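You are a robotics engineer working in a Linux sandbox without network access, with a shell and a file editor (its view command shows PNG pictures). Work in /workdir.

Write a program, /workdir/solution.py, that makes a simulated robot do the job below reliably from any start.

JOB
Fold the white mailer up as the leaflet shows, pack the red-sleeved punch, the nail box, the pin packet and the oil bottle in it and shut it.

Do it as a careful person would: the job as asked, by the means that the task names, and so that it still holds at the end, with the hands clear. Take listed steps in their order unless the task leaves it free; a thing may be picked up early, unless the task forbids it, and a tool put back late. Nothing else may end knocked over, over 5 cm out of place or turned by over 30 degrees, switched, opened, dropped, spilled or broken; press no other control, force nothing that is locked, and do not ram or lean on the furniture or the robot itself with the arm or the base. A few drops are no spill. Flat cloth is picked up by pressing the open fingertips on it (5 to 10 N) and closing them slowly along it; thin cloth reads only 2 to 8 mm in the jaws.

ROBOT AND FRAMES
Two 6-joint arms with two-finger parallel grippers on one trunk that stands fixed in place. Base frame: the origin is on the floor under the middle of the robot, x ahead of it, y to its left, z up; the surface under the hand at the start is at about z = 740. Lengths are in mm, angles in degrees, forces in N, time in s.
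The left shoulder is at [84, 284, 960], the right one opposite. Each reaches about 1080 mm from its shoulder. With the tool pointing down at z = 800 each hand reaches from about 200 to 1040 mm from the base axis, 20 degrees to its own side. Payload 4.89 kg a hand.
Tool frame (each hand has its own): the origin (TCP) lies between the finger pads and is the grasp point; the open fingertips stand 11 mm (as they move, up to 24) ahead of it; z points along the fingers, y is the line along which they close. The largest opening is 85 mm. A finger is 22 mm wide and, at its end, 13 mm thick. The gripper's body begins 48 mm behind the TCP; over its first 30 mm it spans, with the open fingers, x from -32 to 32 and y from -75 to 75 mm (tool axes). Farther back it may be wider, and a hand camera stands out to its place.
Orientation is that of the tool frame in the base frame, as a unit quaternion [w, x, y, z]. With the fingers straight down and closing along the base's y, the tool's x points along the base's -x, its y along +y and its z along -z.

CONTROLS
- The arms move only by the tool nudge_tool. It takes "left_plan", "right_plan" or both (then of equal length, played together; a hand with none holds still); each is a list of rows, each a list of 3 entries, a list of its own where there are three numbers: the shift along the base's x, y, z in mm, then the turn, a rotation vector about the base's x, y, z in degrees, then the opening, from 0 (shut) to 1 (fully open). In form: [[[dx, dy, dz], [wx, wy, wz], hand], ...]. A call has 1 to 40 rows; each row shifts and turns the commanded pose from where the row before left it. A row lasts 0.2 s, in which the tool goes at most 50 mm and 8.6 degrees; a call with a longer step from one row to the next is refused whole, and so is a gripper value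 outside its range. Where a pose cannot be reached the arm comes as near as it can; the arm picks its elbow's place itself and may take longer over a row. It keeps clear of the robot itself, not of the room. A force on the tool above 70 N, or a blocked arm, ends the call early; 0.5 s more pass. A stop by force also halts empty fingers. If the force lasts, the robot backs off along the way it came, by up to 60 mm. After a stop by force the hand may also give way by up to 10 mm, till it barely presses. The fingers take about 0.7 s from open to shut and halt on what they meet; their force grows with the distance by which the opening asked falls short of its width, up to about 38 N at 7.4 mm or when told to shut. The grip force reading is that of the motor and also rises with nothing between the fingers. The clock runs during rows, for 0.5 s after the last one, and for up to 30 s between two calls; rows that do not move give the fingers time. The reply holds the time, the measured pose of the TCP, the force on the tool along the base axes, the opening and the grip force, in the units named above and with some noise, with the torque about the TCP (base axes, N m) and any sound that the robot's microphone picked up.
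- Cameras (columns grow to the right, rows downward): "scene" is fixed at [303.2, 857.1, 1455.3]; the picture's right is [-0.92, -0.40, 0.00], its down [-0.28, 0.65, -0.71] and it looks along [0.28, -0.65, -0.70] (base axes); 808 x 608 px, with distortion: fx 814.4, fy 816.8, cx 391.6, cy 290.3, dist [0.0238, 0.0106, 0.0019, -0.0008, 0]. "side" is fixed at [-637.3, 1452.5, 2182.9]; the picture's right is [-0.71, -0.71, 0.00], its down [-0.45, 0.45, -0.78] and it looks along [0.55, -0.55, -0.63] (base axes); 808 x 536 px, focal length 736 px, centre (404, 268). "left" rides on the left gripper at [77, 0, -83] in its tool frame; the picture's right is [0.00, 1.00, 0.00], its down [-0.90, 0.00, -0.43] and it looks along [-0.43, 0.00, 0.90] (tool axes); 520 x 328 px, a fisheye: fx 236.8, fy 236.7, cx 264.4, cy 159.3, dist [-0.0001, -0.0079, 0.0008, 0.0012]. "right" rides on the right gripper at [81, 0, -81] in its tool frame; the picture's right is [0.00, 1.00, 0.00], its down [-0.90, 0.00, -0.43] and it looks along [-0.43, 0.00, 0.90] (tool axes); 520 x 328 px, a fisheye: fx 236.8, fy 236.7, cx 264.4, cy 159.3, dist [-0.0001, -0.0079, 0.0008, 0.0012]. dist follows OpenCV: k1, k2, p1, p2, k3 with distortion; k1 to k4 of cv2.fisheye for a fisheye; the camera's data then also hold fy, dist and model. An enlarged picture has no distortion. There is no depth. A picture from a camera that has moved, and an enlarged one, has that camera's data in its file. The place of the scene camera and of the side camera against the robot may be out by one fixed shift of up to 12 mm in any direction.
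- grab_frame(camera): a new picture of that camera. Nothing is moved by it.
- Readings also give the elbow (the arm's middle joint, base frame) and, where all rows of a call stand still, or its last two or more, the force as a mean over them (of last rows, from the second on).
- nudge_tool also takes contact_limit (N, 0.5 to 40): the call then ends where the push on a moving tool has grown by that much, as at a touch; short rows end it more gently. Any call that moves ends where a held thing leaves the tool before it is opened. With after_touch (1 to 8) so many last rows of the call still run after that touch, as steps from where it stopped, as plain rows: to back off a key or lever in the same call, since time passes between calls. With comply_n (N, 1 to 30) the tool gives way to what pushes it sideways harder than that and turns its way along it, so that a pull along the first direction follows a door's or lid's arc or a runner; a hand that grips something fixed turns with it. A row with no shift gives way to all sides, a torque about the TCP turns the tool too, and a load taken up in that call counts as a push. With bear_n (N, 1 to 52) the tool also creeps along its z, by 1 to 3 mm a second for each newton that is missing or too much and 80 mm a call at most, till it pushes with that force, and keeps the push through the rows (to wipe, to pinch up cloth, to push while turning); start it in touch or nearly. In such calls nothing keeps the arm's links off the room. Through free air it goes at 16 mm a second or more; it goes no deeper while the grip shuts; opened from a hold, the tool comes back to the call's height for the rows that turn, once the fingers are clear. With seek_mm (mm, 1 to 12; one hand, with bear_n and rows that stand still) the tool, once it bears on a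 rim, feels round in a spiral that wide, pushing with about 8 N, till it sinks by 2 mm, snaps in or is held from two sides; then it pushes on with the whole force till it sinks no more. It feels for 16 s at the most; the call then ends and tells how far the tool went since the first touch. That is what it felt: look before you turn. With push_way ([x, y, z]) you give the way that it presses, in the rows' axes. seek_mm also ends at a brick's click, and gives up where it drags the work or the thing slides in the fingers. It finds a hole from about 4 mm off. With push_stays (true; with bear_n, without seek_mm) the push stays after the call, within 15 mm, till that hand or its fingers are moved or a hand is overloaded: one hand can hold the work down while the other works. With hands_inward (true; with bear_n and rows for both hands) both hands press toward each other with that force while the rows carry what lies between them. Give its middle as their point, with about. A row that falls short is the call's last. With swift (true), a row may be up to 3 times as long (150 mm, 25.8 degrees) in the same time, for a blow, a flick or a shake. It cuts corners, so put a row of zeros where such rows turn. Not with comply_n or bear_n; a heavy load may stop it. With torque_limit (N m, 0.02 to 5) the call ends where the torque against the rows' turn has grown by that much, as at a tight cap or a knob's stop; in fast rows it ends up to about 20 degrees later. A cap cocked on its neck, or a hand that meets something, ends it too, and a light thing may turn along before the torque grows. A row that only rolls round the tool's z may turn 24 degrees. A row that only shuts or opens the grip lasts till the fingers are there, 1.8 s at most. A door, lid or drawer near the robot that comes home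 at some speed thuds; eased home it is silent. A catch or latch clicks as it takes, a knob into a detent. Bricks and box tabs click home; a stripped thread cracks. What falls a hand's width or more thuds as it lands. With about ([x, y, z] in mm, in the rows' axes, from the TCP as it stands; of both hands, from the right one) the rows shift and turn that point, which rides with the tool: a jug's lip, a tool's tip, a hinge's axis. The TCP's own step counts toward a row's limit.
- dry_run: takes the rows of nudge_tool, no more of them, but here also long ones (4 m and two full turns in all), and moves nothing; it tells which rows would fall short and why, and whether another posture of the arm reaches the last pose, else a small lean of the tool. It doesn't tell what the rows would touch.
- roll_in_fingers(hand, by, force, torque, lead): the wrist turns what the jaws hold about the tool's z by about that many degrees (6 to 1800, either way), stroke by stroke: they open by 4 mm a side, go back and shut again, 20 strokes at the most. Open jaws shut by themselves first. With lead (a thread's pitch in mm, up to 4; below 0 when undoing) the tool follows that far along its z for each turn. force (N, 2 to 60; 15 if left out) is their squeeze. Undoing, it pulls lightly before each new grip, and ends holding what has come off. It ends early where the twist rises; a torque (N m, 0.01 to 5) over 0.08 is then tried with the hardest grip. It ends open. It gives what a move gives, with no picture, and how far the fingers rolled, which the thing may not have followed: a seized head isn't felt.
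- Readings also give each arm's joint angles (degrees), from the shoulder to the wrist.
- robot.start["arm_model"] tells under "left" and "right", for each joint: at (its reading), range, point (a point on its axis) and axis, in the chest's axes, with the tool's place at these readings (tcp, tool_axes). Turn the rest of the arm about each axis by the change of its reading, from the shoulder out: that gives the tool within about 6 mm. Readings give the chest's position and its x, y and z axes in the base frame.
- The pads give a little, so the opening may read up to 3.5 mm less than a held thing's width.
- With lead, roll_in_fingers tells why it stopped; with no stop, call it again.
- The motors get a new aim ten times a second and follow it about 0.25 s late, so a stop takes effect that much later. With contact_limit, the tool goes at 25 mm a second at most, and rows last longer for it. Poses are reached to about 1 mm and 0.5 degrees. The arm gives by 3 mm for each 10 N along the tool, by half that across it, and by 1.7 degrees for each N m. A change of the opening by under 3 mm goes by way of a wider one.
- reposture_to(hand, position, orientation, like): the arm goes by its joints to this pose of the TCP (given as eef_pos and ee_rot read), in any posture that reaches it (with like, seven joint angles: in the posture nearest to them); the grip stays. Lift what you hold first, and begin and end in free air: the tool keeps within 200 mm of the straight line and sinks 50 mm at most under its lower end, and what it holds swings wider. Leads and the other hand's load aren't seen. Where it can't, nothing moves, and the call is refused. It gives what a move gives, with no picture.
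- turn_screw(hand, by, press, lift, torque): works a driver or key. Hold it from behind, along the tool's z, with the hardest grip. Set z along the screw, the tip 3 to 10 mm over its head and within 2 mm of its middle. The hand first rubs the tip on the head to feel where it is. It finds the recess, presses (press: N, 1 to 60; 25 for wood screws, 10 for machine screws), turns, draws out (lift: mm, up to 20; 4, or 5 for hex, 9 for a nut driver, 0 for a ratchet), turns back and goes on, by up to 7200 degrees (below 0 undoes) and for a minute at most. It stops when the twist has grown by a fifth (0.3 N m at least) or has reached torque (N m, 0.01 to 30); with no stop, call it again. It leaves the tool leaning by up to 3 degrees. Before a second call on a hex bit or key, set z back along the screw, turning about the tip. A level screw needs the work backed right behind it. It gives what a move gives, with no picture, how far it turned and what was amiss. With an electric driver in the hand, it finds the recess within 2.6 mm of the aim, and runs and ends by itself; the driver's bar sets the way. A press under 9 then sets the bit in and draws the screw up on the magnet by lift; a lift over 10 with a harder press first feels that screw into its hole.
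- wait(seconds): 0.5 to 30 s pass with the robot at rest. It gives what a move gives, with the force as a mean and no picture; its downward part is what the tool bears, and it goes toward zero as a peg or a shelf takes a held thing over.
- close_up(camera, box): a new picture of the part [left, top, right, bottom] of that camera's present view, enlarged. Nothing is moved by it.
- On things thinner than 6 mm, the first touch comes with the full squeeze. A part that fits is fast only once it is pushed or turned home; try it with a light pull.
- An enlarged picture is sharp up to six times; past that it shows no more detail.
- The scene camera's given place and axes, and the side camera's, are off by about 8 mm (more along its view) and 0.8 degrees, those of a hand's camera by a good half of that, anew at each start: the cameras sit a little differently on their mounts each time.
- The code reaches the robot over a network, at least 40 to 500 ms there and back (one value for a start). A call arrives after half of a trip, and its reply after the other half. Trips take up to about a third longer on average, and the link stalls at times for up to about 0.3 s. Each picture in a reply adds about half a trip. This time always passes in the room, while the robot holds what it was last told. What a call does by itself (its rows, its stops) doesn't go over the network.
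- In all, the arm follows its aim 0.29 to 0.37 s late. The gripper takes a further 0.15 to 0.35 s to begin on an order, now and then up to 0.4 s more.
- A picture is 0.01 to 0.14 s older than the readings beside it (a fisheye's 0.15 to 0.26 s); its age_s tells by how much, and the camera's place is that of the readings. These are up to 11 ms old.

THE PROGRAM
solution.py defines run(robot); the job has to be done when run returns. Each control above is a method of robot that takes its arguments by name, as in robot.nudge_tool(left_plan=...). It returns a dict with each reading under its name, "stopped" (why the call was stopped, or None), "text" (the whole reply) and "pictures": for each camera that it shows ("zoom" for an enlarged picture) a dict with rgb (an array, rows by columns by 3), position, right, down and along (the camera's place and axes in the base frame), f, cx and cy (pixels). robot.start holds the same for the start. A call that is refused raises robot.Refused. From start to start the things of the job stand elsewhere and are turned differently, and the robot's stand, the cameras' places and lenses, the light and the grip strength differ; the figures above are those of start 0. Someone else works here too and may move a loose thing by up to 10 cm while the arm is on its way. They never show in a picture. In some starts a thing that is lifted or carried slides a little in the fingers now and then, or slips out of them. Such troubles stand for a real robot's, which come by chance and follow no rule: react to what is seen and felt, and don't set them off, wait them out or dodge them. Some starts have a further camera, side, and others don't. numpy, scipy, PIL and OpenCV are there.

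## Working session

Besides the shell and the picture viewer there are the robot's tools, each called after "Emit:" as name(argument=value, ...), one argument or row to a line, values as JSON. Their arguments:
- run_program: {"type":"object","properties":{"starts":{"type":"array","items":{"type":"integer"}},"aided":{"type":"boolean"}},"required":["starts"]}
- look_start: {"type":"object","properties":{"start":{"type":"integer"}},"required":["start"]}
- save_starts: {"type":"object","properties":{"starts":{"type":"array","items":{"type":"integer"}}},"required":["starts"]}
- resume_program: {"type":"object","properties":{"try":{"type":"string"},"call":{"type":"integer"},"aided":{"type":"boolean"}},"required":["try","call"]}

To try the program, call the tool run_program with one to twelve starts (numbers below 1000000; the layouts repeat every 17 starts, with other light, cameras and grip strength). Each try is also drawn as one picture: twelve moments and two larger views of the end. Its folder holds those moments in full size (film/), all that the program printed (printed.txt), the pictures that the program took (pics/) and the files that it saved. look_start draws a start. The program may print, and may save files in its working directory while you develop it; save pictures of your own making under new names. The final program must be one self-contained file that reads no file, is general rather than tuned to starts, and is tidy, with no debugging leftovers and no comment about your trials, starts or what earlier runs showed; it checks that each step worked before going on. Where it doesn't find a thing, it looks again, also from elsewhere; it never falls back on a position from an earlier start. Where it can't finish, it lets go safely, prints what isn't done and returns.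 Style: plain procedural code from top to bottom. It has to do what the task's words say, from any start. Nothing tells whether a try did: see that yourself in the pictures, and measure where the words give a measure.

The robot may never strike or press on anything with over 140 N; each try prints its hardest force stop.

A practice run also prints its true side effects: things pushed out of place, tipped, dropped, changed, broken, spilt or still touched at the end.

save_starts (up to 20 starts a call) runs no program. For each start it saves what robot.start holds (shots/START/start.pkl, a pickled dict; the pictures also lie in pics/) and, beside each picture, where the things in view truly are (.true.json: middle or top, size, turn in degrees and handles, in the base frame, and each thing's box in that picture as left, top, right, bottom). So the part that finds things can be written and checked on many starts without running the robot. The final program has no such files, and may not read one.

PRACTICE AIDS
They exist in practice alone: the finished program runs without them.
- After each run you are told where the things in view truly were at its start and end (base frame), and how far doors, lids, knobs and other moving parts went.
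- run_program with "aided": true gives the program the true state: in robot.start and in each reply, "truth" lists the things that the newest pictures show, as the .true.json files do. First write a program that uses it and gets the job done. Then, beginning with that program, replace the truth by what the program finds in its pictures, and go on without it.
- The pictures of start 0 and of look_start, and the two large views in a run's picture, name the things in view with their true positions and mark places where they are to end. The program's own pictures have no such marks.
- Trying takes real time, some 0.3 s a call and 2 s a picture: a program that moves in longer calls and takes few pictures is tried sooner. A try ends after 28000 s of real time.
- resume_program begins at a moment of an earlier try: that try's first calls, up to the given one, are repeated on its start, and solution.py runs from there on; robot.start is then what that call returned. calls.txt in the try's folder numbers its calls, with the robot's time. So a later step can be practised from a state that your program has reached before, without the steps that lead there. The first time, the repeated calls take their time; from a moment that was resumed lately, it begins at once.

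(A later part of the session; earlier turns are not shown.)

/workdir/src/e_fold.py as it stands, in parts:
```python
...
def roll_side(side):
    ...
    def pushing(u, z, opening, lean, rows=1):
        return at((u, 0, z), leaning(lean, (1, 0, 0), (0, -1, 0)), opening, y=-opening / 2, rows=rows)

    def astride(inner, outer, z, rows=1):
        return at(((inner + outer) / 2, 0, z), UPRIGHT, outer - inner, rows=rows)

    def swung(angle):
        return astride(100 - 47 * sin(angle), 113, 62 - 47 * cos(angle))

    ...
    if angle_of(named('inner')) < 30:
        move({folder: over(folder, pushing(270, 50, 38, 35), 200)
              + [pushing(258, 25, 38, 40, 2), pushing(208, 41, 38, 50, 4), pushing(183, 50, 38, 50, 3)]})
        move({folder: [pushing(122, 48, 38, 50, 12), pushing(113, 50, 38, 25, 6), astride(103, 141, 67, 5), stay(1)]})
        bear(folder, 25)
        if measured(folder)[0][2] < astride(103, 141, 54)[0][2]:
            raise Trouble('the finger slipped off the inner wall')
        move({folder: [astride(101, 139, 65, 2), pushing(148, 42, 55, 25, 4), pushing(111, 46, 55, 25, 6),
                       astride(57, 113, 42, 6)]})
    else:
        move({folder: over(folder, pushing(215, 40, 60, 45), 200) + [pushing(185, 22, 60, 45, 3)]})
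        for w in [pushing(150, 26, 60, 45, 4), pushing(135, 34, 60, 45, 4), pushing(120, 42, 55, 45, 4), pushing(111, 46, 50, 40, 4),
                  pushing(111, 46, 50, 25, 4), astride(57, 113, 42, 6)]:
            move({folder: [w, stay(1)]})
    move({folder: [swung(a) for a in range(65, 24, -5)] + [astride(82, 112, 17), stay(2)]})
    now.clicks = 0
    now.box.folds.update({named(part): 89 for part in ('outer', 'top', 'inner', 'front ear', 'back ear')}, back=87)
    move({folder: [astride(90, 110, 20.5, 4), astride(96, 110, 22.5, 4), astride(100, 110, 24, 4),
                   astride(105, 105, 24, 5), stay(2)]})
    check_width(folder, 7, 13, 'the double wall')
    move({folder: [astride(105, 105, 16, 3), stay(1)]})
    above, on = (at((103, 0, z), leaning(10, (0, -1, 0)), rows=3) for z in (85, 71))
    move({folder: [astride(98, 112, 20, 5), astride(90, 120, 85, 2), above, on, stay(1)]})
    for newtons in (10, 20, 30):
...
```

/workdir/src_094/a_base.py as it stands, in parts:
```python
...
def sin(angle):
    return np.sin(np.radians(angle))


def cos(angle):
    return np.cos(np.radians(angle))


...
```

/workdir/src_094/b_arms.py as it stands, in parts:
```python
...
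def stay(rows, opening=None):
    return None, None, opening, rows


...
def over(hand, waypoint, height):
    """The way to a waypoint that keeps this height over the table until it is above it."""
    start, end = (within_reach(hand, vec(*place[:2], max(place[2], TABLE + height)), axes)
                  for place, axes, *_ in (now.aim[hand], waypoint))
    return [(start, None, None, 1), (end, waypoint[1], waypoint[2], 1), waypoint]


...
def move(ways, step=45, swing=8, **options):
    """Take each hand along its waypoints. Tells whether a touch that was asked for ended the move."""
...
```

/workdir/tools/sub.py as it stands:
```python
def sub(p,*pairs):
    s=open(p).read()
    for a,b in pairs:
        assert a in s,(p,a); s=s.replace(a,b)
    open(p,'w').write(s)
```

View /workdir/v/s.png

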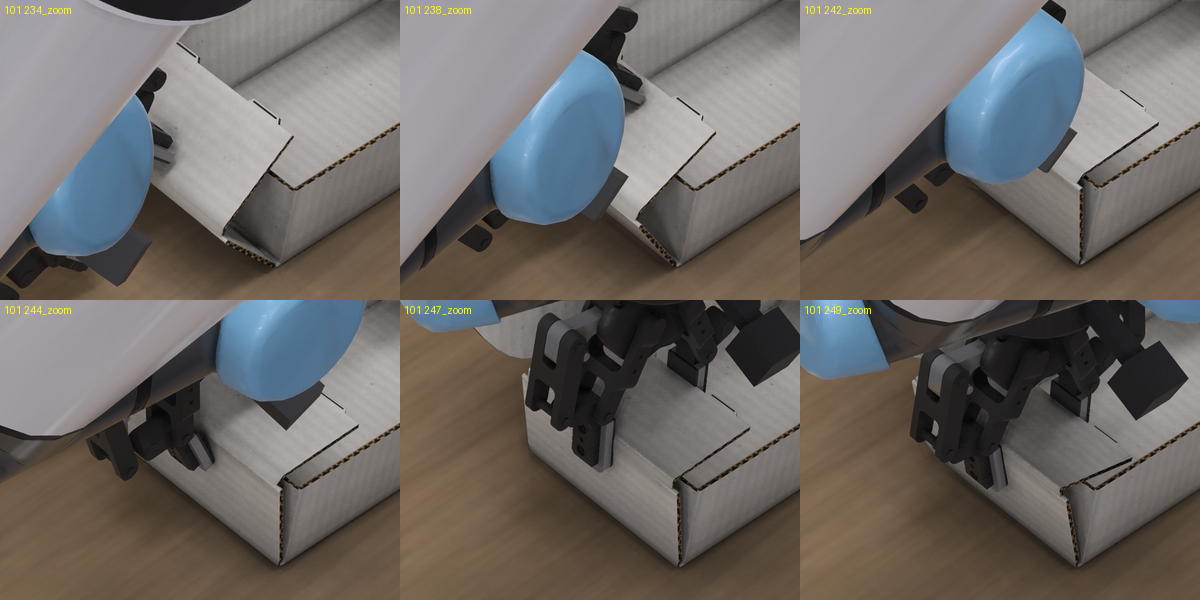

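```bash
cd /workdir && cat > /tmp/e1.py <<'EOF'
import sys; exec(open('tools/sub.py').read())
sub('src/e_fold.py', ('''                       astride(57, 113, 42, 6)]})
    else:
        move({folder: over(folder, pushing(215, 40, 60, 45), 200) + [pushing(185, 22, 60, 45, 3)]})
        for w in [pushing(150, 26, 60, 45, 4), pushing(135, 34, 60, 45, 4), pushing(120, 42, 55, 45, 4), pushing(111, 46, 50, 40, 4),
                  pushing(111, 46, 50, 25, 4), astride(57, 113, 42, 6)]:
            move({folder: [w, stay(1)]})
    move({folder: [swung(a) for a in range(65, 24, -5)] + [astride(82, 112, 17), stay(2)]})
''', '''                       astride(57, 113, 42, 6)]})
        move({folder: [swung(a) for a in range(65, 24, -5)] + [astride(82, 112, 17), stay(2)]})
    else:
        move({folder: over(folder, pushing(215, 40, 60, 45), 200) + [pushing(185, 22, 60, 45, 3)]})
        for w in [pushing(150, 26, 60, 45, 4), pushing(122, 40, 50, 45, 6), pushing(109, 46, 34, 48, 5),
                  pushing(110, 46, 34, 25, 4), astride(78, 112, 42, 5), astride(82, 112, 17, 6)]:
            move({folder: [w, stay(2)]})
'''))
EOF
python3 /tmp/e1.py; ./mk2 src/dev.py e/opt.py
```

```text
1921 solution.py
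```

Emit:
resume_program(
  try="100_start79",
  call=177,
  aided=true,
)

```text
start 79: the program ran to its end; ended at 663 s after 45 calls; force stops 0; side effects: none; picture: runs/102_start79/film.png
truly, at the start (base frame, mm): white mailer middle [475.0, -44.0, 741.0], turned -97.0 degrees; red-sleeved punch middle [605.0, -391.0, 762.0], turned -13.0 degrees; white mailer inside top [479.0, -44.0, 743.0], turned -97.0 degrees; nail box middle [427.0, 222.0, 751.0], turned -10.0 degrees; pin packet middle [646.0, 170.0, 749.0], turned -161.0 degrees; oil bottle middle [475.0, 308.0, 749.0], turned 102.0 degrees; white mailer right back ear middle [546.0, -185.0, 741.0], turned to 0.0 degrees (shut 90.0, open 0.0); white mailer right outer wall middle [458.0, -182.0, 741.0], turned to -0.0 degrees (shut 90.0, open 0.0); white mailer right wall top middle [454.0, -215.0, 741.0], turned to 0.0 degrees (shut 90.0, open 0.0); white mailer right inner wall middle [450.0, -248.0, 741.0], turned to 0.0 degrees (shut 90.0, open 0.0); white mailer right lid wing middle [637.0, -184.0, 741.0], turned to 0.0 degrees (shut 90.0, open 0.0); white mailer back wall middle [564.0, -55.0, 741.0], turned to -0.0 degrees (shut 90.0, open 0.0); leaflet middle [830.0, 364.0, 873.0], turned -89.0 degrees; white mailer right front ear middle [371.0, -163.0, 742.0], turned to -0.0 degrees (shut 90.0, open 0.0); white mailer lid middle [651.0, -65.0, 741.0], turned to -0.0 degrees (shut 90.0, open 0.0); white mailer left inner wall middle [500.0, 161.0, 741.0], turned to 0.0 degrees (shut 90.0, open 0.0)
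truly, at the end (base frame, mm): white mailer middle [517.0, 38.0, 741.0], turned -93.0 degrees; red-sleeved punch middle [605.0, -391.0, 762.0], turned -13.0 degrees; white mailer inside top [521.0, 38.0, 743.0], turned -93.0 degrees; nail box middle [610.0, 298.0, 751.0], turned 90.0 degrees; pin packet middle [686.0, 375.0, 749.0], turned -180.0 degrees; oil bottle middle [439.0, 334.0, 749.0], turned -120.0 degrees; white mailer right lid wing middle [578.0, -85.0, 861.0], turned to 0.1 degrees (shut 90.0, open 0.0); white mailer left lid wing middle [592.0, 153.0, 861.0], turned to -0.1 degrees (shut 90.0, open 0.0); white mailer right inner wall middle [506.0, -143.0, 806.0], turned to 1.2 degrees (shut 90.0, open 0.0); white mailer tuck flap middle [591.0, 34.0, 944.0], turned to 1.0 degrees (shut 90.0, open 0.0); white mailer left wall top middle [523.0, 143.0, 802.0], turned to 91.1 degrees (shut 90.0, open 0.0); white mailer right wall top middle [507.0, -119.0, 784.0], turned to 1.2 degrees (shut 90.0, open 0.0); white mailer left front ear middle [488.0, 145.0, 773.0], turned to 89.5 degrees (shut 90.0, open 0.0); white mailer right front ear middle [475.0, -66.0, 773.0], turned to 85.2 degrees (shut 90.0, open 0.0); white mailer lid middle [585.0, 34.0, 860.0], turned to 0.2 degrees (shut 90.0, open 0.0); white mailer left outer wall middle [523.0, 147.0, 772.0], turned to 89.5 degrees (shut 90.0, open 0.0)
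truly, parts that move: white mailer right back ear turns from 90 (shut) to 0 (open) degrees: 0 at the start, 0 to 0 on the way, 0 at the end; white mailer right outer wall turns from 90 (shut) to 0 (open) degrees: -0 at the start, -0 to -0 on the way, -0 at the end; white mailer right wall top turns from 90 (shut) to 0 (open) degrees: 0 at the start, 0 to 0 on the way, 0 at the end; white mailer right inner wall turns from 90 (shut) to 0 (open) degrees: 0 at the start, 0 to 0 on the way, 0 at the end; white mailer right lid wing turns from 90 (shut) to 0 (open) degrees: 0 at the start, 0 to 0 on the way, 0 at the end; white mailer back wall turns from 90 (shut) to 0 (open) degrees: -0 at the start, -0 to -0 on the way, -0 at the end; white mailer right front ear turns from 90 (shut) to 0 (open) degrees: -0 at the start, -0 to -0 on the way, -0 at the end; white mailer lid turns from 90 (shut) to 0 (open) degrees: -0 at the start, -0 to -0 on the way, -0 at the end
```

```bash
cd /workdir && ./tr 102 184 260 220; cat runs/102*/log.txt; python3 tools/res.py 100_start79 193 'DEV.shots=False
DEV.probe=[vec(-105,0,40,110)]
attempt(roll_side,-1)
DEV.probe=()
look_at_mailer(LAST_FOLDS[1][2])'; ./mk2 src/dev.py e/opt.py
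```

```text
184 roll_side:1028<attempt:319<real_run:1919 |L -164,1,43 w60.8 F0,1,-1 |r 106,30,30 w2.5 F0,-1,7 M0,3,2 y-93 t0 lfe88 lo49 lt56 li40 rfe85 rbe89 ro41
185 roll_side:1031<attempt:319<real_run:1919 |L -131,2,47 w60.8 F0,0,-0 |r 106,30,30 w2.5 F1,-1,7 M0,3,2 y-93 t0 lfe88 lbe85 lo62 lt61 li41 rfe85 rbe90 ro41
186 roll_side:1031<attempt:319<real_run:1919 |L -105,1,57 w50.2 F0,0,0 |r 106,30,30 w2.5 F0,-1,6 M1,2,2 y-93 t0 lfe88 lbe86 lo68 lt56 li41 rfe85 rbe90 ro41
187 roll_side:1031<attempt:319<real_run:1919 |L -100,-2,58 w33.7 F-1,1,-0 |r 106,30,30 w2.5 F2,-1,7 M1,2,4 y-93 t1 lfe89 lbe89 lo86 lt56 li41 rfe85 rbe90 ro41
188 roll_side:1031<attempt:319<real_run:1919 |L -96,1,55 w33.7 F-1,0,1 |r 106,30,30 w2.5 F0,-1,8 M1,2,2 y-93 t0 lfe89 lbe89 lo86 lt64 li42 rfe85 rbe90 ro41
189 roll_side:1031<attempt:319<real_run:1919 |L -94,0,42 w34.4 F1,0,-0 |r 106,30,30 w2.5 F1,-1,7 M1,2,2 y-93 t0 lfe89 lbe89 lo87 lt78 li55 rfe85 rbe90 ro41
190 roll_side:1031<attempt:319<real_run:1919 |L -99,1,17 w31.0 F1,0,-0 |r 106,30,30 w2.5 F0,-1,7 M1,2,2 y-93 t0 lfe89 lbe89 lo89 lt92 li67 rfe85 rbe90 ro41
191 roll_side:1034<attempt:319<real_run:1919 |L -104,0,24 w9.0 F0,1,-2 |r 105,30,30 w2.5 F0,1,8 M0,2,3 y-93 t1 lfe90 lbe90 lo90 lt71 li109 rfe85 rbe90 ro41
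192 roll_side:1037<attempt:319<real_run:1919 |L -106,0,18 w9.0 F-1,-2,10 |r 105,30,30 w2.5 F0,0,8 M0,2,1 y-93 t0 lfe90 lbe90 lo90 lt71 li109 rfe85 rbe90 ro41
193 roll_side:1039<attempt:319<real_run:1919 |L -104,1,71 w0.0 F0,0,-1 |r 105,30,30 w2.5 F-2,0,9 M0,3,2 y-93 t0 lfe90 lbe90 lo90 lt76 li103 rfe85 rbe90 ro41
194 bear:270<roll_side:1041<attempt:319 |L -102,0,66 w0.0 F0,-2,9 |r 105,30,30 w2.5 F-1,-1,8 M0,3,1 y-93 t0 lfe90 lbe90 lo90 lt81 li98 rfe85 rbe89 ro41
195 bear:270<roll_side:1041<attempt:319 |L -102,1,65 w0.0 F0,-4,18 |r 105,30,30 w2.5 F-1,1,9 M0,3,1 y-93 t0 lfe90 lbe90 lo90 lt88 li92 rfe85 rbe89 ro41
196 bear:270<roll_side:1041<attempt:319 |L -102,1,65 w0.0 F1,-5,30 |r 105,30,30 w2.5 F1,0,10 M0,3,1 y-93 t0 lfe90 lbe90 lo90 lt92 li89 rfe85 rbe90 ro41
197 roll_side:1044<attempt:319<real_run:1919 |L -105,-2,81 w0.0 F-1,-1,0 |r 105,30,30 w2.5 F1,0,7 M0,3,2 y-93 t0 lfe90 lo90 lt91 li88 rfe85 rbe90 ro41
198 let_go:294<roll_side:1045<attempt:319 |l -104,-2,81 w0.0 F0,1,-0 |R 106,29,136 w13.5 F0,0,0 M0,4,1 y-93 t0 lfe90 lbe90 lo90 lt91 li88
194 648s    * bear:270<roll_side:1041<attempt:319  heard: click, click
201 662s look at 517,38 -93.8 err 0.0,-0.0,-0.5 -0.8 ba=86/85 lo=90/90 lt=89/91 li=89/88 rbe=81/90 [0.91 0.7]
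state of call 193 [177, 193, 209, 225]
1921 solution.py
```

Emit:
resume_program(
  try="100_start79",
  call=193,
  aided=true,
)

```text
start 79: the program ran to its end; ended at 694 s after 38 calls; force stops 0; side effects: none; picture: runs/103_start79/film.png
truly, at the start (base frame, mm): white mailer middle [475.0, -44.0, 741.0], turned -97.0 degrees; red-sleeved punch middle [605.0, -391.0, 762.0], turned -13.0 degrees; white mailer inside top [479.0, -44.0, 743.0], turned -97.0 degrees; nail box middle [427.0, 222.0, 751.0], turned -10.0 degrees; pin packet middle [646.0, 170.0, 749.0], turned -161.0 degrees; oil bottle middle [475.0, 308.0, 749.0], turned 102.0 degrees; white mailer right back ear middle [546.0, -185.0, 741.0], turned to 0.0 degrees (shut 90.0, open 0.0); white mailer right outer wall middle [458.0, -182.0, 741.0], turned to -0.0 degrees (shut 90.0, open 0.0); white mailer right wall top middle [454.0, -215.0, 741.0], turned to 0.0 degrees (shut 90.0, open 0.0); white mailer right inner wall middle [450.0, -248.0, 741.0], turned to 0.0 degrees (shut 90.0, open 0.0); white mailer right lid wing middle [637.0, -184.0, 741.0], turned to 0.0 degrees (shut 90.0, open 0.0); white mailer back wall middle [564.0, -55.0, 741.0], turned to -0.0 degrees (shut 90.0, open 0.0); leaflet middle [830.0, 364.0, 873.0], turned -89.0 degrees; white mailer right front ear middle [371.0, -163.0, 742.0], turned to -0.0 degrees (shut 90.0, open 0.0); white mailer lid middle [651.0, -65.0, 741.0], turned to -0.0 degrees (shut 90.0, open 0.0); white mailer left inner wall middle [500.0, 161.0, 741.0], turned to 0.0 degrees (shut 90.0, open 0.0)
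truly, at the end (base frame, mm): white mailer middle [519.0, -62.0, 741.0], turned -80.0 degrees; red-sleeved punch middle [605.0, -391.0, 762.0], turned -13.0 degrees; white mailer inside top [523.0, -62.0, 743.0], turned -80.0 degrees; nail box middle [610.0, 298.0, 751.0], turned 90.0 degrees; pin packet middle [686.0, 375.0, 749.0], turned -180.0 degrees; oil bottle middle [439.0, 334.0, 749.0], turned -120.0 degrees; white mailer tuck flap middle [604.0, -48.0, 942.0], turned to 1.0 degrees (shut 90.0, open 0.0); white mailer right lid wing middle [613.0, -168.0, 860.0], turned to -1.4 degrees (shut 90.0, open 0.0); white mailer lid middle [593.0, -50.0, 859.0], turned to -0.4 degrees (shut 90.0, open 0.0); white mailer left lid wing middle [573.0, 68.0, 860.0], turned to -0.3 degrees (shut 90.0, open 0.0); white mailer right front ear middle [500.0, -174.0, 774.0], turned to 85.0 degrees (shut 90.0, open 0.0); white mailer right inner wall middle [550.0, -249.0, 797.0], turned to 1.1 degrees (shut 90.0, open 0.0); white mailer front wall middle [456.0, -73.0, 771.0], turned to 81.6 degrees (shut 90.0, open 0.0); white mailer right wall top middle [546.0, -222.0, 777.0], turned to 1.0 degrees (shut 90.0, open 0.0); white mailer right back ear middle [573.0, -163.0, 774.0], turned to 82.4 degrees (shut 90.0, open 0.0); white mailer left inner wall middle [498.0, 64.0, 810.0], turned to 40.5 degrees (shut 90.0, open 0.0)
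truly, parts that move: white mailer right back ear turns from 90 (shut) to 0 (open) degrees: 0 at the start, 0 to 0 on the way, 0 at the end; white mailer right outer wall turns from 90 (shut) to 0 (open) degrees: -0 at the start, -0 to -0 on the way, -0 at the end; white mailer right wall top turns from 90 (shut) to 0 (open) degrees: 0 at the start, 0 to 0 on the way, 0 at the end; white mailer right inner wall turns from 90 (shut) to 0 (open) degrees: 0 at the start, 0 to 0 on the way, 0 at the end; white mailer right lid wing turns from 90 (shut) to 0 (open) degrees: 0 at the start, 0 to 0 on the way, 0 at the end; white mailer back wall turns from 90 (shut) to 0 (open) degrees: -0 at the start, -0 to -0 on the way, -0 at the end; white mailer right front ear turns from 90 (shut) to 0 (open) degrees: -0 at the start, -0 to -0 on the way, -0 at the end; white mailer lid turns from 90 (shut) to 0 (open) degrees: -0 at the start, -0 to -0 on the way, -0 at the end
roll_side: the right hand lost its hold
```

```bash
cd /workdir && ./tr 103 199 260 220; cat runs/103*/log.txt
```

```text
199 roll_side:1028<attempt:319<real_run:1919 |L -168,0,23 w61.4 F-6,-2,6 |r 106,30,17 w3.1 F1,-1,7 M9,9,1 y-88 t0 lfe87 lbe81 lo30 lt82 li40 rfe85 rbe97 ro32
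200 roll_side:1031<attempt:319<real_run:1919 |L -134,1,25 w63.7 F-4,0,8 |r 107,30,16 w3.1 F2,-1,6 M10,9,1 y-87 t0 lfe95 lbe82 lo35 lt82 li41 rfe85 rbe98 ro32
201 roll_side:1031<attempt:319<real_run:1919 |L -106,0,36 w54.9 F-3,1,3 |r 107,30,15 w3.1 F1,0,7 M10,8,1 y-87 t0 lfe99 lbe85 lo49 lt74 li43 rfe85 rbe98 ro32
202 roll_side:1031<attempt:319<real_run:1919 |L -102,-1,35 w45.6 F-10,-3,-0 |r 109,32,16 w3.6 F9,2,8 M15,9,2 y-86 t1 lfe93 lbe86 lo51 lt73 li42 rfe85 rbe101 ro32
203 roll_side:1031<attempt:319<real_run:1919 |L -103,0,33 w41.1 F-7,0,1 |r 109,30,16 w4.0 F10,0,9 M18,9,3 y-86 t1 lfe89 lbe87 lo61 lt70 li40 rfe85 rbe104 ro32
204 roll_side:1031<attempt:319<real_run:1919 |L -94,0,55 w39.2 F-9,-1,0 |r 108,31,15 w5.0 F10,4,8 M19,8,9 y-86 t4 lfe89 lbe88 lw-2 lo70 lt67 li40 rfe85 rbe107 ro32
205 roll_side:1031<attempt:319<real_run:1919 |L -93,0,44 w34.5 F0,0,-1 |r 106,29,11 w0.1 F0,0,1 M95,9,1 y-80 t0 fr82 ba83 lbe80 lo44 lt56 li41 rfe85 rbe82
206 withdraw:310 |L -94,1,154 w44.3 F0,0,-0 |r 106,30,5 w0.1 F2,-2,9 M102,9,1 y-80 t0 fr82 ba83 lfe88 lbe80 li40 rfe85 rbe82 ro33
207 withdraw:310 |l -94,1,154 w44.3 F-1,0,-0 |R 106,23,109 w10.1 F0,0,-0 M102,9,1 y-80 t0 fr82 ba82 lt56 li40 rfe85 rbe82
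203 658s    * roll_side:1031<attempt:319<real_run:1919 row 6 (left hand): the held thing left the tool; the commanded pose i
205 663s    * roll_side:1031<attempt:319<real_run:1919 row 7 (right hand): the held thing left the tool; the commanded pose 
205 663s PRINT roll_side: the right hand lost its hold
216 693s look at 519,-62 -81.0 err -0.2,-0.3,-0.4 -1.0 ba=83/82 lbe=89/80 lo=45/44 lt=54/56 li=82/40 [0.12 3.0] [0.55 0.8] [0.84 0.7]
```

```bash
cd /workdir && sed -n '170,200p' runs/100_start79/calls.txt | cut -c1-150; ./tr 103 190 199 220
```

```text
170 571.9 s nudge_tool
171 575.3 s nudge_tool
172 583.1 s nudge_tool
173 586.9 s nudge_tool
174 589.4 s nudge_tool
175 592.9 s nudge_tool
176 593.1 s grab_frame
177 593.5 s grab_frame
178 598.3 s nudge_tool
179 598.5 s grab_frame
180 598.9 s close_up
181 602.3 s nudge_tool
182 602.8 s close_up
183 607.6 s nudge_tool
184 608.1 s close_up
185 610.2 s nudge_tool
186 610.4 s close_up
187 612.7 s nudge_tool
188 613.0 s close_up
189 617.6 s nudge_tool
190 617.9 s close_up
191 623.8 s nudge_tool
192 624.1 s close_up
193 626.4 s nudge_tool
194 626.6 s close_up
195 631.9 s nudge_tool
196 632.2 s close_up
197 635.7 s nudge_tool
198 635.9 s close_up
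199 640.8 s nudge_tool
200 641.1 s close_up
194 hold_back_ear:992<roll_side:1016<attempt:319 |l -121,-9,42 w40.8 F-3,0,5 |R 109,15,86 w32.4 F0,0,0 M27,-7,36 y-95 t19 lfe87 lbe80 lo36 lt71 li51 rfe85 rbe85 ro32
195 feel_along:264<hold_back_ear:993<roll_side:1016 |l -121,-10,39 w39.9 F-2,-1,3 |R 110,28,29 w32.4 F0,0,-0 M36,2,9 y-91 t4 ba86 lfe87 lbe74 lo19 lt76 li52 rfe85 rbe114 ro32
196 hold_back_ear:994<roll_side:1016<attempt:319 |l -121,-10,39 w39.7 F-1,0,1 |R 106,28,29 w2.5 F1,1,0 M9,8,7 y-88 t5 lfe104 lbe103 lo21 lt90 li63 rfe85 rbe96 ro32
197 hold_back_ear:996<roll_side:1016<attempt:319 |l -121,-10,39 w39.3 F-1,-1,2 |R 106,31,31 w2.5 F1,1,-0 M9,9,8 y-88 t5 lfe104 lbe104 lo21 lt90 li64 rfe85 rbe97 ro32
198 bear:270<hold_back_ear:997<roll_side:1016 |l -120,-11,39 w38.4 F0,0,1 |R 107,30,18 w3.1 F2,-4,9 M9,9,2 y-88 t0 lfe101 lbe103 lo20 lt88 li63 rfe85 rbe97 ro32
199 roll_side:1028<attempt:319<real_run:1919 |L -168,0,23 w61.4 F-6,-2,6 |r 106,30,17 w3.1 F1,-1,7 M9,9,1 y-88 t0 lfe87 lbe81 lo30 lt82 li40 rfe85 rbe97 ro32
```

```bash
cd /workdir && tail -3 runs/101_start79/calls.txt; python3 tools/res.py 101_start79 214 'DEV.shots=False
attempt(roll_side,-1)
look_at_mailer(LAST_FOLDS[1][2])'; ./mk2 src/dev.py e/opt.py
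```

```text
212 651.8 s nudge_tool
213 652.1 s grab_frame
214 652.5 s grab_frame
state of call 197 [197]
1919 solution.py
```

Emit:
resume_program(
  try="101_start79",
  call=214,
  aided=true,
)

```text
start 79: the program ran to its end; ended at 715 s after 26 calls; force stops 0; side effects: none; picture: runs/104_start79/film.png
truly, at the start (base frame, mm): white mailer middle [475.0, -44.0, 741.0], turned -97.0 degrees; red-sleeved punch middle [605.0, -391.0, 762.0], turned -13.0 degrees; white mailer inside top [479.0, -44.0, 743.0], turned -97.0 degrees; nail box middle [427.0, 222.0, 751.0], turned -10.0 degrees; pin packet middle [646.0, 170.0, 749.0], turned -161.0 degrees; oil bottle middle [475.0, 308.0, 749.0], turned 102.0 degrees; white mailer right back ear middle [546.0, -185.0, 741.0], turned to 0.0 degrees (shut 90.0, open 0.0); white mailer right outer wall middle [458.0, -182.0, 741.0], turned to -0.0 degrees (shut 90.0, open 0.0); white mailer right wall top middle [454.0, -215.0, 741.0], turned to 0.0 degrees (shut 90.0, open 0.0); white mailer right inner wall middle [450.0, -248.0, 741.0], turned to 0.0 degrees (shut 90.0, open 0.0); white mailer right lid wing middle [637.0, -184.0, 741.0], turned to 0.0 degrees (shut 90.0, open 0.0); white mailer back wall middle [564.0, -55.0, 741.0], turned to -0.0 degrees (shut 90.0, open 0.0); leaflet middle [830.0, 364.0, 873.0], turned -89.0 degrees; white mailer right front ear middle [371.0, -163.0, 742.0], turned to -0.0 degrees (shut 90.0, open 0.0); white mailer lid middle [651.0, -65.0, 741.0], turned to -0.0 degrees (shut 90.0, open 0.0); white mailer left inner wall middle [500.0, 161.0, 741.0], turned to 0.0 degrees (shut 90.0, open 0.0)
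truly, at the end (base frame, mm): white mailer middle [519.0, 41.0, 741.0], turned -95.0 degrees; red-sleeved punch middle [605.0, -391.0, 762.0], turned -13.0 degrees; white mailer inside top [523.0, 41.0, 743.0], turned -95.0 degrees; nail box middle [610.0, 298.0, 751.0], turned 90.0 degrees; pin packet middle [686.0, 375.0, 749.0], turned -180.0 degrees; oil bottle middle [439.0, 334.0, 749.0], turned -120.0 degrees; white mailer right lid wing middle [583.0, -84.0, 860.0], turned to -0.6 degrees (shut 90.0, open 0.0); white mailer left lid wing middle [604.0, 154.0, 860.0], turned to -0.1 degrees (shut 90.0, open 0.0); white mailer right inner wall middle [504.0, -140.0, 806.0], turned to 1.2 degrees (shut 90.0, open 0.0); white mailer tuck flap middle [604.0, 34.0, 943.0], turned to 0.9 degrees (shut 90.0, open 0.0); white mailer left inner wall middle [531.0, 175.0, 807.0], turned to 70.9 degrees (shut 90.0, open 0.0); white mailer right wall top middle [506.0, -115.0, 784.0], turned to 1.1 degrees (shut 90.0, open 0.0); white mailer left wall top middle [533.0, 197.0, 784.0], turned to 28.2 degrees (shut 90.0, open 0.0); white mailer right front ear middle [474.0, -62.0, 773.0], turned to 85.2 degrees (shut 90.0, open 0.0); white mailer lid middle [593.0, 35.0, 859.0], turned to -1.2 degrees (shut 90.0, open 0.0); white mailer left front ear middle [493.0, 150.0, 773.0], turned to 88.6 degrees (shut 90.0, open 0.0)
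truly, parts that move: white mailer right back ear turns from 90 (shut) to 0 (open) degrees: 0 at the start, 0 to 0 on the way, 0 at the end; white mailer right outer wall turns from 90 (shut) to 0 (open) degrees: -0 at the start, -0 to -0 on the way, -0 at the end; white mailer right wall top turns from 90 (shut) to 0 (open) degrees: 0 at the start, 0 to 0 on the way, 0 at the end; white mailer right inner wall turns from 90 (shut) to 0 (open) degrees: 0 at the start, 0 to 0 on the way, 0 at the end; white mailer right lid wing turns from 90 (shut) to 0 (open) degrees: 0 at the start, 0 to 0 on the way, 0 at the end; white mailer back wall turns from 90 (shut) to 0 (open) degrees: -0 at the start, -0 to -0 on the way, -0 at the end; white mailer right front ear turns from 90 (shut) to 0 (open) degrees: -0 at the start, -0 to -0 on the way, -0 at the end; white mailer lid turns from 90 (shut) to 0 (open) degrees: -0 at the start, -0 to -0 on the way, -0 at the end
```

```bash
cd /workdir && ./tr 104 215 260 220; cat runs/104*/log.txt
```

```text
216 hold_back_ear:992<roll_side:1016<attempt:319 |R 111,15,89 w32.1 F0,0,1 M1,-1,1 y-94 t0 fr84 ba83 rfe85 rbe82 ro41
217 feel_along:264<hold_back_ear:993<roll_side:1016 |R 112,32,33 w32.1 F0,0,-0 M1,-1,1 y-94 t0 fr84 ba83 rfe85 rbe82 ro41
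218 hold_back_ear:994<roll_side:1016<attempt:319 |R 106,31,31 w2.9 F1,1,2 M0,-1,1 y-94 t0 fr84 ba83 rfe85 rbe90 ro41
219 hold_back_ear:996<roll_side:1016<attempt:319 |R 106,28,32 w2.9 F1,0,-1 M0,-1,2 y-95 t0 fr84 ba84 rfe85 rbe89 ro41
220 bear:270<hold_back_ear:997<roll_side:1016 |R 105,28,30 w2.9 F2,-3,10 M0,0,2 y-95 t0 fr84 ba84 rfe85 rbe90 ro41
221 roll_side:1028<attempt:319<real_run:1918 |L -165,1,43 w59.4 F0,0,1 |r 105,29,30 w2.9 F1,-3,9 M0,0,2 y-95 t0 lbe82 lo49 lt19 li69 rfe85 rbe90 ro41
222 roll_side:1031<attempt:319<real_run:1918 |L -129,0,45 w60.0 F-1,-1,-0 |r 105,29,30 w2.9 F1,-2,7 M0,0,2 y-95 t0 lfe87 lbe85 lo63 lt35 li75 rfe85 rbe90 ro41
223 roll_side:1031<attempt:319<real_run:1918 |L -105,2,57 w50.1 F0,0,0 |r 104,30,31 w2.9 F2,-3,9 M0,0,2 y-94 t0 lfe87 lbe86 lo71 lt28 li70 rfe85 rbe90 ro41
224 roll_side:1031<attempt:319<real_run:1918 |L -98,0,58 w34.1 F-1,0,0 |r 104,30,30 w2.9 F1,0,7 M0,-1,3 y-94 t1 lfe89 lbe89 lo88 lt28 li70 rfe85 rbe90 ro41
225 roll_side:1031<attempt:319<real_run:1918 |L -94,0,53 w34.1 F0,-1,0 |r 104,30,30 w2.9 F2,0,8 M0,-1,2 y-94 t0 lfe89 lbe89 lo88 lt34 li74 rfe85 rbe90 ro41
226 roll_side:1031<attempt:319<real_run:1918 |L -96,1,43 w34.1 F-1,0,1 |r 104,30,30 w2.9 F1,1,8 M0,-1,2 y-94 t0 lfe89 lbe89 lo88 lt45 li88 rfe85 rbe90 ro41
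227 roll_side:1031<attempt:319<real_run:1918 |L -94,0,17 w30.4 F1,1,0 |r 104,30,30 w2.9 F1,0,7 M0,-1,2 y-94 t0 lfe89 lbe89 lo88 lt54 li102 rfe85 rbe90 ro41
228 roll_side:1034<attempt:319<real_run:1918 |L -104,1,24 w8.9 F0,-1,-0 |r 104,30,30 w2.9 F2,0,8 M0,0,2 y-94 t0 lfe90 lbe90 lo90 lt61 li119 rfe85 rbe90 ro41
229 roll_side:1037<attempt:319<real_run:1918 |L -105,-1,22 w8.9 F-2,-5,16 |r 104,30,30 w2.9 F2,1,9 M0,0,1 y-94 t0 lfe90 lbe90 lo90 lt61 li119 rfe85 rbe90 ro41
230 roll_side:1039<attempt:319<real_run:1918 |L -104,0,71 w0.0 F-1,1,1 |r 104,30,30 w2.9 F-1,-1,8 M-1,1,2 y-95 t0 lfe88 lbe81 lo40 lt35 li84 rfe85 rbe89 ro41
231 bear:270<roll_side:1041<attempt:319 |L -104,0,67 w0.0 F0,-1,10 |r 104,30,30 w2.9 F-2,-1,8 M-1,1,1 y-95 t0 lfe88 lbe82 lo40 lt37 li86 rfe85 rbe89 ro41
232 bear:270<roll_side:1041<attempt:319 |L -103,0,66 w0.0 F2,-4,19 |r 104,30,30 w2.9 F0,-1,8 M-1,1,1 y-95 t0 lfe88 lbe83 lo40 lt37 li86 rfe85 rbe89 ro41
233 bear:270<roll_side:1041<attempt:319 |L -102,0,67 w0.0 F1,-5,31 |r 105,29,30 w2.9 F0,-2,9 M-1,1,1 y-95 t0 lfe89 lbe84 lo40 lt36 li87 rfe85 rbe89 ro41
234 bear:270<roll_side:1043<attempt:319 |L -102,1,67 w0.0 F2,-6,36 |r 105,29,30 w2.9 F-2,-3,8 M-1,1,1 y-95 t0 lfe90 lbe86 lo40 lt35 li88 rfe85 rbe89 ro41
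235 roll_side:1044<attempt:319<real_run:1918 |L -103,-2,79 w0.0 F1,-1,0 |r 105,29,30 w2.9 F0,-2,8 M-1,1,2 y-95 t0 lfe89 lt32 li77 rfe85 rbe89 ro41
236 roll_side:1044<attempt:319<real_run:1918 |L -104,1,85 w0.0 F0,0,1 |r 105,29,30 w2.9 F0,-2,8 M-1,1,2 y-95 t0 lfe89 lt30 li74 rfe85 rbe89 ro41
237 let_go:294<roll_side:1045<attempt:319 |l -104,1,85 w0.0 F0,0,-0 |R 105,29,135 w13.3 F1,0,0 M-1,1,1 y-95 t0 lfe89 lbe81 lo40 lt30 li74 rbe82
235 707s    * roll_side:1044<attempt:319<real_run:1918 row 3 (left hand): the held thing left the tool; the commanded pose i
240 714s look at 519,41 -95.4 err -0.3,0.3,-0.1 -0.4 ba=85/84 lbe=89/81 lo=39/40 lt=50/28 li=86/71 [0.86 0.7]
```

```bash
cd /workdir && cat > /tmp/e1.py <<'EOF'
import sys; exec(open('tools/sub.py').read())
sub('src/e_fold.py', ('''        move({folder: over(folder, pushing(215, 40, 60, 45), 200) + [pushing(185, 22, 60, 45, 3)]})
''', '''        move({folder: over(folder, pushing(215, 40, 0, 50), 200) + [pushing(175, 22, 0, 50, 3), pushing(150, 28, 0, 50, 3), pushing(131, 42, 0, 50, 4), pushing(117, 50, 0, 50, 4), stay(1)]})
        move({folder: [pushing(115, 62, 0, 50, 3), stay(1)]})
        for a in (50, 30, 10, -12):
            move({folder: [pushing(106 - 1.5 * sin(a), 63.5 - 3.5 * cos(a), 0, a, 4), stay(1)]})
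        move({folder: [stay(15)]})
        move({folder: [pushing(115, 110, 0, 0, 3), pushing(215, 70, 60, 45), pushing(185, 22, 60, 45, 3)]})
'''))
EOF
python3 /tmp/e1.py; ./mk2 src/dev.py e/opt.py
```

```text
1924 solution.py
```

Emit:
resume_program(
  try="101_start79",
  call=214,
  aided=true,
)

```text
start 79: the program ran to its end; ended at 732 s after 32 calls; force stops 0; side effects: none; picture: runs/105_start79/film.png
truly, at the start (base frame, mm): white mailer middle [475.0, -44.0, 741.0], turned -97.0 degrees; red-sleeved punch middle [605.0, -391.0, 762.0], turned -13.0 degrees; white mailer inside top [479.0, -44.0, 743.0], turned -97.0 degrees; nail box middle [427.0, 222.0, 751.0], turned -10.0 degrees; pin packet middle [646.0, 170.0, 749.0], turned -161.0 degrees; oil bottle middle [475.0, 308.0, 749.0], turned 102.0 degrees; white mailer right back ear middle [546.0, -185.0, 741.0], turned to 0.0 degrees (shut 90.0, open 0.0); white mailer right outer wall middle [458.0, -182.0, 741.0], turned to -0.0 degrees (shut 90.0, open 0.0); white mailer right wall top middle [454.0, -215.0, 741.0], turned to 0.0 degrees (shut 90.0, open 0.0); white mailer right inner wall middle [450.0, -248.0, 741.0], turned to 0.0 degrees (shut 90.0, open 0.0); white mailer right lid wing middle [637.0, -184.0, 741.0], turned to 0.0 degrees (shut 90.0, open 0.0); white mailer back wall middle [564.0, -55.0, 741.0], turned to -0.0 degrees (shut 90.0, open 0.0); leaflet middle [830.0, 364.0, 873.0], turned -89.0 degrees; white mailer right front ear middle [371.0, -163.0, 742.0], turned to -0.0 degrees (shut 90.0, open 0.0); white mailer lid middle [651.0, -65.0, 741.0], turned to -0.0 degrees (shut 90.0, open 0.0); white mailer left inner wall middle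 [500.0, 161.0, 741.0], turned to 0.0 degrees (shut 90.0, open 0.0)
truly, at the end (base frame, mm): white mailer middle [519.0, 40.0, 741.0], turned -95.0 degrees; red-sleeved punch middle [605.0, -391.0, 762.0], turned -13.0 degrees; white mailer inside top [523.0, 40.0, 743.0], turned -95.0 degrees; nail box middle [610.0, 298.0, 751.0], turned 90.0 degrees; pin packet middle [686.0, 375.0, 749.0], turned -180.0 degrees; oil bottle middle [439.0, 334.0, 749.0], turned -120.0 degrees; white mailer right lid wing middle [585.0, -85.0, 860.0], turned to -0.3 degrees (shut 90.0, open 0.0); white mailer left lid wing middle [605.0, 153.0, 860.0], turned to -0.1 degrees (shut 90.0, open 0.0); white mailer right inner wall middle [504.0, -141.0, 806.0], turned to 1.1 degrees (shut 90.0, open 0.0); white mailer tuck flap middle [607.0, 33.0, 942.0], turned to 0.9 degrees (shut 90.0, open 0.0); white mailer left inner wall middle [530.0, 159.0, 808.0], turned to 69.7 degrees (shut 90.0, open 0.0); white mailer left wall top middle [532.0, 186.0, 793.0], turned to 35.3 degrees (shut 90.0, open 0.0); white mailer right wall top middle [506.0, -117.0, 783.0], turned to 1.1 degrees (shut 90.0, open 0.0); white mailer left front ear middle [493.0, 148.0, 773.0], turned to 88.6 degrees (shut 90.0, open 0.0); white mailer right front ear middle [474.0, -63.0, 773.0], turned to 85.2 degrees (shut 90.0, open 0.0); white mailer lid middle [595.0, 34.0, 859.0], turned to -0.8 degrees (shut 90.0, open 0.0)
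truly, parts that move: white mailer right back ear turns from 90 (shut) to 0 (open) degrees: 0 at the start, 0 to 0 on the way, 0 at the end; white mailer right outer wall turns from 90 (shut) to 0 (open) degrees: -0 at the start, -0 to -0 on the way, -0 at the end; white mailer right wall top turns from 90 (shut) to 0 (open) degrees: 0 at the start, 0 to 0 on the way, 0 at the end; white mailer right inner wall turns from 90 (shut) to 0 (open) degrees: 0 at the start, 0 to 0 on the way, 0 at the end; white mailer right lid wing turns from 90 (shut) to 0 (open) degrees: 0 at the start, 0 to 0 on the way, 0 at the end; white mailer back wall turns from 90 (shut) to 0 (open) degrees: -0 at the start, -0 to -0 on the way, -0 at the end; white mailer right front ear turns from 90 (shut) to 0 (open) degrees: -0 at the start, -0 to -0 on the way, -0 at the end; white mailer lid turns from 90 (shut) to 0 (open) degrees: -0 at the start, -0 to -0 on the way, -0 at the end
```

```bash
cd /workdir && ./tr 105 221 260 220 | sed -E 's/<attempt[^ ]* / /; s/rfe.*//'; cat runs/105*/log.txt
```

```text
221 roll_side:1028 |L -118,1,50 w0.1 F-1,0,-1 |r 106,30,32 w2.8 F1,-1,8 M1,-1,2 y-94 t0 lfe89 lbe89 lo87 lt19 li69 
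222 roll_side:1029 |L -114,1,61 w0.1 F-1,0,1 |r 106,30,32 w2.8 F1,0,9 M2,-2,2 y-93 t0 lfe89 lbe89 lo88 lt20 li69 
223 roll_side:1031 |L -106,0,61 w0.1 F-5,0,1 |r 106,30,31 w2.8 F3,1,8 M3,-2,2 y-93 t0 lfe95 lbe96 lo91 lt39 li69 
224 roll_side:1031 |L -107,0,62 w0.1 F-4,-2,4 |r 106,30,31 w2.8 F3,0,8 M3,-3,1 y-93 t0 lfe98 lbe98 lo91 lt51 li69 
225 roll_side:1031 |L -106,0,64 w0.1 F-2,-3,7 |r 106,30,31 w2.8 F2,1,7 M3,-3,1 y-93 t0 lfe97 lbe98 lo91 lt64 li69 
226 roll_side:1031 |L -107,0,65 w0.1 F-3,-2,10 |r 106,30,31 w2.8 F2,-1,8 M3,-3,1 y-93 t0 lfe93 lbe93 lo91 lt79 li69 
227 roll_side:1032 |L -106,1,65 w0.1 F-3,-1,10 |r 106,30,31 w2.8 F2,0,7 M3,-2,1 y-93 t0 lfe93 lbe93 lo91 lt79 li69 
228 roll_side:1033 |L -163,0,44 w60.6 F0,0,0 |r 106,30,31 w2.8 F1,0,8 M3,-3,2 y-93 t0 lbe83 lo52 lt38 li68 
229 roll_side:1036 |L -129,0,47 w60.6 F0,0,-1 |r 106,30,31 w2.8 F1,0,8 M3,-3,2 y-93 t0 lfe88 lbe84 lo56 lt39 li69 
230 roll_side:1036 |L -103,-1,58 w50.7 F-2,-1,-0 |r 106,30,31 w2.8 F2,-1,7 M3,-3,2 y-93 t0 lfe88 lbe86 lo68 lt38 li70 
231 roll_side:1036 |L -98,1,59 w34.2 F-1,-1,-1 |r 106,30,31 w2.8 F2,0,7 M3,-3,2 y-93 t0 lfe89 lbe89 lo86 lt38 li70 
232 roll_side:1036 |L -95,0,54 w33.9 F-2,0,1 |r 106,30,31 w2.8 F1,1,8 M3,-3,2 y-92 t0 lfe89 lbe89 lo84 lt41 li71 
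233 roll_side:1036 |L -94,0,43 w34.0 F-1,0,2 |r 106,30,31 w2.8 F2,0,8 M3,-3,2 y-92 t0 lfe89 lbe89 lo86 lt51 li86 
234 roll_side:1036 |L -98,1,18 w30.9 F0,0,0 |r 106,30,31 w2.8 F1,-1,7 M3,-3,2 y-92 t0 lfe89 lbe89 lo88 lt60 li100 
235 roll_side:1039 |L -105,1,23 w9.2 F2,2,-0 |r 105,30,32 w2.8 F-1,-1,7 M1,0,2 y-94 t0 lfe90 lbe90 lo90 lt65 li114 
236 roll_side:1042 |L -105,1,23 w9.2 F-2,-5,22 |r 105,30,32 w2.8 F-1,0,6 M1,0,1 y-94 t0 lfe90 lbe90 lo90 lt66 li114 
237 roll_side:1044 |L -102,-2,70 w0.0 F0,0,-0 |r 105,30,32 w2.8 F-1,-1,7 M0,1,2 y-94 t0 lfe88 lbe83 lo51 lt41 li75 
238 bear:270<roll_side:1046 |L -101,-1,67 w0.0 F2,-3,10 |r 105,30,32 w2.8 F-3,-1,7 M0,1,1 y-94 t0 lfe88 lbe83 lo51 lt41 li78 
239 bear:270<roll_side:1046 |L -101,-1,66 w0.0 F2,-3,18 |r 105,30,31 w2.8 F-1,-2,8 M0,1,1 y-94 t0 lfe89 lbe85 lo52 lt39 li81 
240 bear:270<roll_side:1046 |L -101,0,64 w0.0 F3,-6,32 |r 105,30,31 w2.8 F-2,-2,9 M0,1,1 y-94 t0 lfe90 lbe86 lo53 lt35 li84 
241 bear:270<roll_side:1048 |L -101,-1,65 w0.0 F5,-8,38 |r 105,31,31 w3.2 F-1,-3,8 M0,1,1 y-94 t0 lfe92 lbe88 lo54 lt34 li86 
242 roll_side:1049 |L -103,-4,81 w0.0 F0,0,0 |r 105,31,31 w2.7 F-1,-2,8 M0,1,2 y-94 t0 lfe89 lt35 li70 
243 let_go:294<roll_side:1050 |l -103,-4,81 w0.0 F-1,0,-0 |R 109,28,135 w13.7 F0,1,-0 M0,1,1 y-95 t0 lfe89 lbe81 lo51 lt35 li70 rbe82
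246 731s look at 520,41 -95.5 err -0.9,1.3,-0.4 -0.5 ba=84/84 lbe=89/81 lo=53/51 lt=48/35 li=81/70 [0.85 0.7]
```

```bash
cd /workdir && grep -h "roll_side" runs/092_start857/trace.txt | grep -v hold_ | sed -E 's/<attempt[^ ]* / /; s/-0,/0,/g' | cut -c1-190; cat /tmp/rolls.py; python3 /tmp/rolls.py 'runs/092*' | head -40
```

```text
207 roll_side:1014 |L -172,-3,62 w38.3 F-1,0,-1 |r 105,26,26 w3.3 F1,-3,8 M0,2,2 y-91 t0 lfe88 lo63 rfe86 rbe90 ro42
208 roll_side:1016 |L -122,0,68 w38.7 F1,1,3 |r 105,26,26 w3.3 F2,-3,9 M1,2,1 y-91 t0 lfe88 lbe89 lo83 lt78 li9 rfe86 rbe90 ro42
210 roll_side:1020 |L -87,-1,39 w55.5 F-1,0,2 |r 105,26,25 w2.7 F-1,0,8 M0,2,1 y-91 t0 lfe90 lbe90 lo90 lt96 li24 rfe86 rbe90 ro42
211 roll_side:1022 |L -99,0,13 w30.4 F2,1,2 |r 105,26,25 w2.7 F0,-1,7 M0,3,1 y-91 t0 lfe90 lbe90 lo90 lt99 li60 rfe86 rbe90 ro42
212 roll_side:1025 |L -105,-3,20 w9.4 F1,0,-1 |r 104,26,24 w2.7 F-1,-1,6 M-1,3,3 y-91 t1 lfe90 lbe90 lo90 lt73 li108 rfe86 rbe90 ro42
213 roll_side:1028 |L -106,0,16 w9.8 F-3,-3,10 |r 104,26,24 w3.1 F0,-1,9 M-1,4,1 y-91 t0 lfe90 lbe90 lo90 lt73 li107 rfe86 rbe89 ro42
214 roll_side:1030 |L -105,0,68 w0.1 F0,1,0 |r 104,26,24 w3.1 F-2,-1,7 M-1,4,2 y-91 t0 lfe90 lbe90 lo90 lt78 li101 rfe86 rbe89 ro42
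217 roll_side:1037 |L -104,-1,83 w0.1 F0,1,-0 |r 104,27,24 w3.1 F-2,-1,8 M-1,5,2 y-91 t0 lfe90 lo90 lt90 li90 rfe86 rbe89 ro42
226 roll_side:1014 |l -104,0,18 w9.2 F-1,-3,17 |R 171,-1,61 w37.7 F0,0,0 M1,1,2 y-91 t0 lfe90 lbe90 lo90 lt90 li91 rfe86 rbe87 ro62
227 roll_side:1016 |l -104,0,18 w9.2 F-1,-5,21 |R 122,-1,68 w38.6 F-1,0,4 M1,1,1 y-91 t0 lfe90 lbe90 lo90 lt90 li91 rfe89 rbe89 ro84 rt81 ri8
229 roll_side:1020 |l -104,1,18 w9.2 F0,-4,20 |R 87,0,38 w55.7 F0,1,2 M1,1,1 y-91 t0 lfe90 lbe90 lo90 lt90 li91 rfe90 rbe90 ro90 rt99 ri21
230 roll_side:1022 |l -104,1,18 w9.2 F0,-2,19 |R 99,-1,14 w30.9 F-2,0,3 M1,1,1 y-91 t0 lfe90 lbe90 lo90 lt90 li90 rfe90 rbe90 ro90 rt99 ri60
231 roll_side:1025 |l -104,1,18 w9.2 F3,-2,19 |R 105,0,20 w8.9 F1,0,-0 M2,2,3 y-91 t1 lfe90 lbe90 lo90 lt90 li90 rfe90 rbe90 ro90 rt74 ri106
232 roll_side:1028 |l -104,1,18 w9.2 F4,-1,19 |R 106,0,16 w8.9 F1,-1,6 M2,2,1 y-91 t0 lfe90 lbe90 lo90 lt90 li90 rfe90 rbe90 ro90 rt74 ri106
233 roll_side:1030 |l -104,1,18 w9.2 F2,-1,19 |R 105,-2,69 w0.0 F0,0,-0 M2,2,2 y-92 t0 lfe90 lbe90 lo90 lt90 li90 rfe90 rbe90 ro90 rt80 ri99
236 roll_side:1037 |l -104,1,17 w9.2 F1,1,19 |R 104,-1,83 w0.0 F0,-1,0 M2,2,2 y-92 t0 lfe90 lbe90 lo90 lt90 li90 rfe90 ro90 rt89 ri90
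import glob,re,sys
for d in sorted(glob.glob(sys.argv[1])):
    T=[l.rstrip() for l in open(d+'/trace.txt')]
    clicks={int(l.split()[0]):l.count('click') for l in open(d+'/log.txt') if 'click' in l}
    out=[]
    for i,l in enumerate(T):
        m=re.search(r'\|([LR]) -?1[67]\d,\S+ w3[678]',l)
        if m and l.split()[1].startswith('roll_side') and i+8<len(T):
            s=m.group(1).lower(); o=s+':'
            for k in range(4,12):
                x=T[min(i+k,len(T)-1)]; n=int(x.split()[0])
                if k>7 and not x.split()[1].startswith('bear'): break
                g=lambda k:(re.search(rf' {s}{k}(-?\d+)',x) or [0,'?'])[1]
                f=re.search(r'\|[LR] \S+,(\S+) w(\S+) F\S+,(\S+)',x)
                o+=f" {g('t')}"+(f"/{g('i')}" if k in(4,7) else '')+(f"[z{f.group(1)} F{f.group(3)}]" if k==6 else '')+'!'*clicks.get(n,0)
            out.append(o)
    print(d[10:],' || '.join(out))
tart851 l: 98/60 80 80[z17 F7]!! 80/99 84 94 || r: 99/60 71 71[z16 F10] 78/101 82!! 90
tart857 l: 99/60 73 73[z16 F10] 78/101 81!! 90 || r: 99/60 74 74[z16 F6] 80/99 81!! 89
tart858 l: 97/63 72 72[z16 F11] 77/102 81!! 90 || r: 98/61 72 72[z18 F9] 78/102 83!! 92
tart860 l: 98/59 71 72[z18 F8] 78/101 81!! 89 || r: 99/59 80!! 80[z17 F9] 81/98 82 91
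tart865 l: 98/62 81!! 81[z21 F20] 83/96 83 93 || r: 98/61 71 72[z17 F10] 77/102 81!! 92
tart868 l: 98/59 71 71[z17 F10] 78/102 81!! 91 || r: 98/61 71 71[z18 F12] 78/102 81!! 86
tart874 
tart877 l: 80/82 70 71[z20 F21] 71/108 81!! 81 || r: 90/73 71 71[z17 F9] 74/105 81!! 87
tart882 l: 98/61 71 71[z16 F3] 78/101 81!! 89 || r: 98/60 77 78[z17 F10] 80/99!! 82 90
tart894 l: 96/59 71 71[z19 F13] 77/102 81!! 82 || r: 97/63 71 72[z17 F12] 78/102 82!! 89
tart911 
tart928 l: 98/61 71 72[z16 F15] 79/100 81!! 83 || r: 98/61 71 72[z15 F13] 81/99!! 81 89
```

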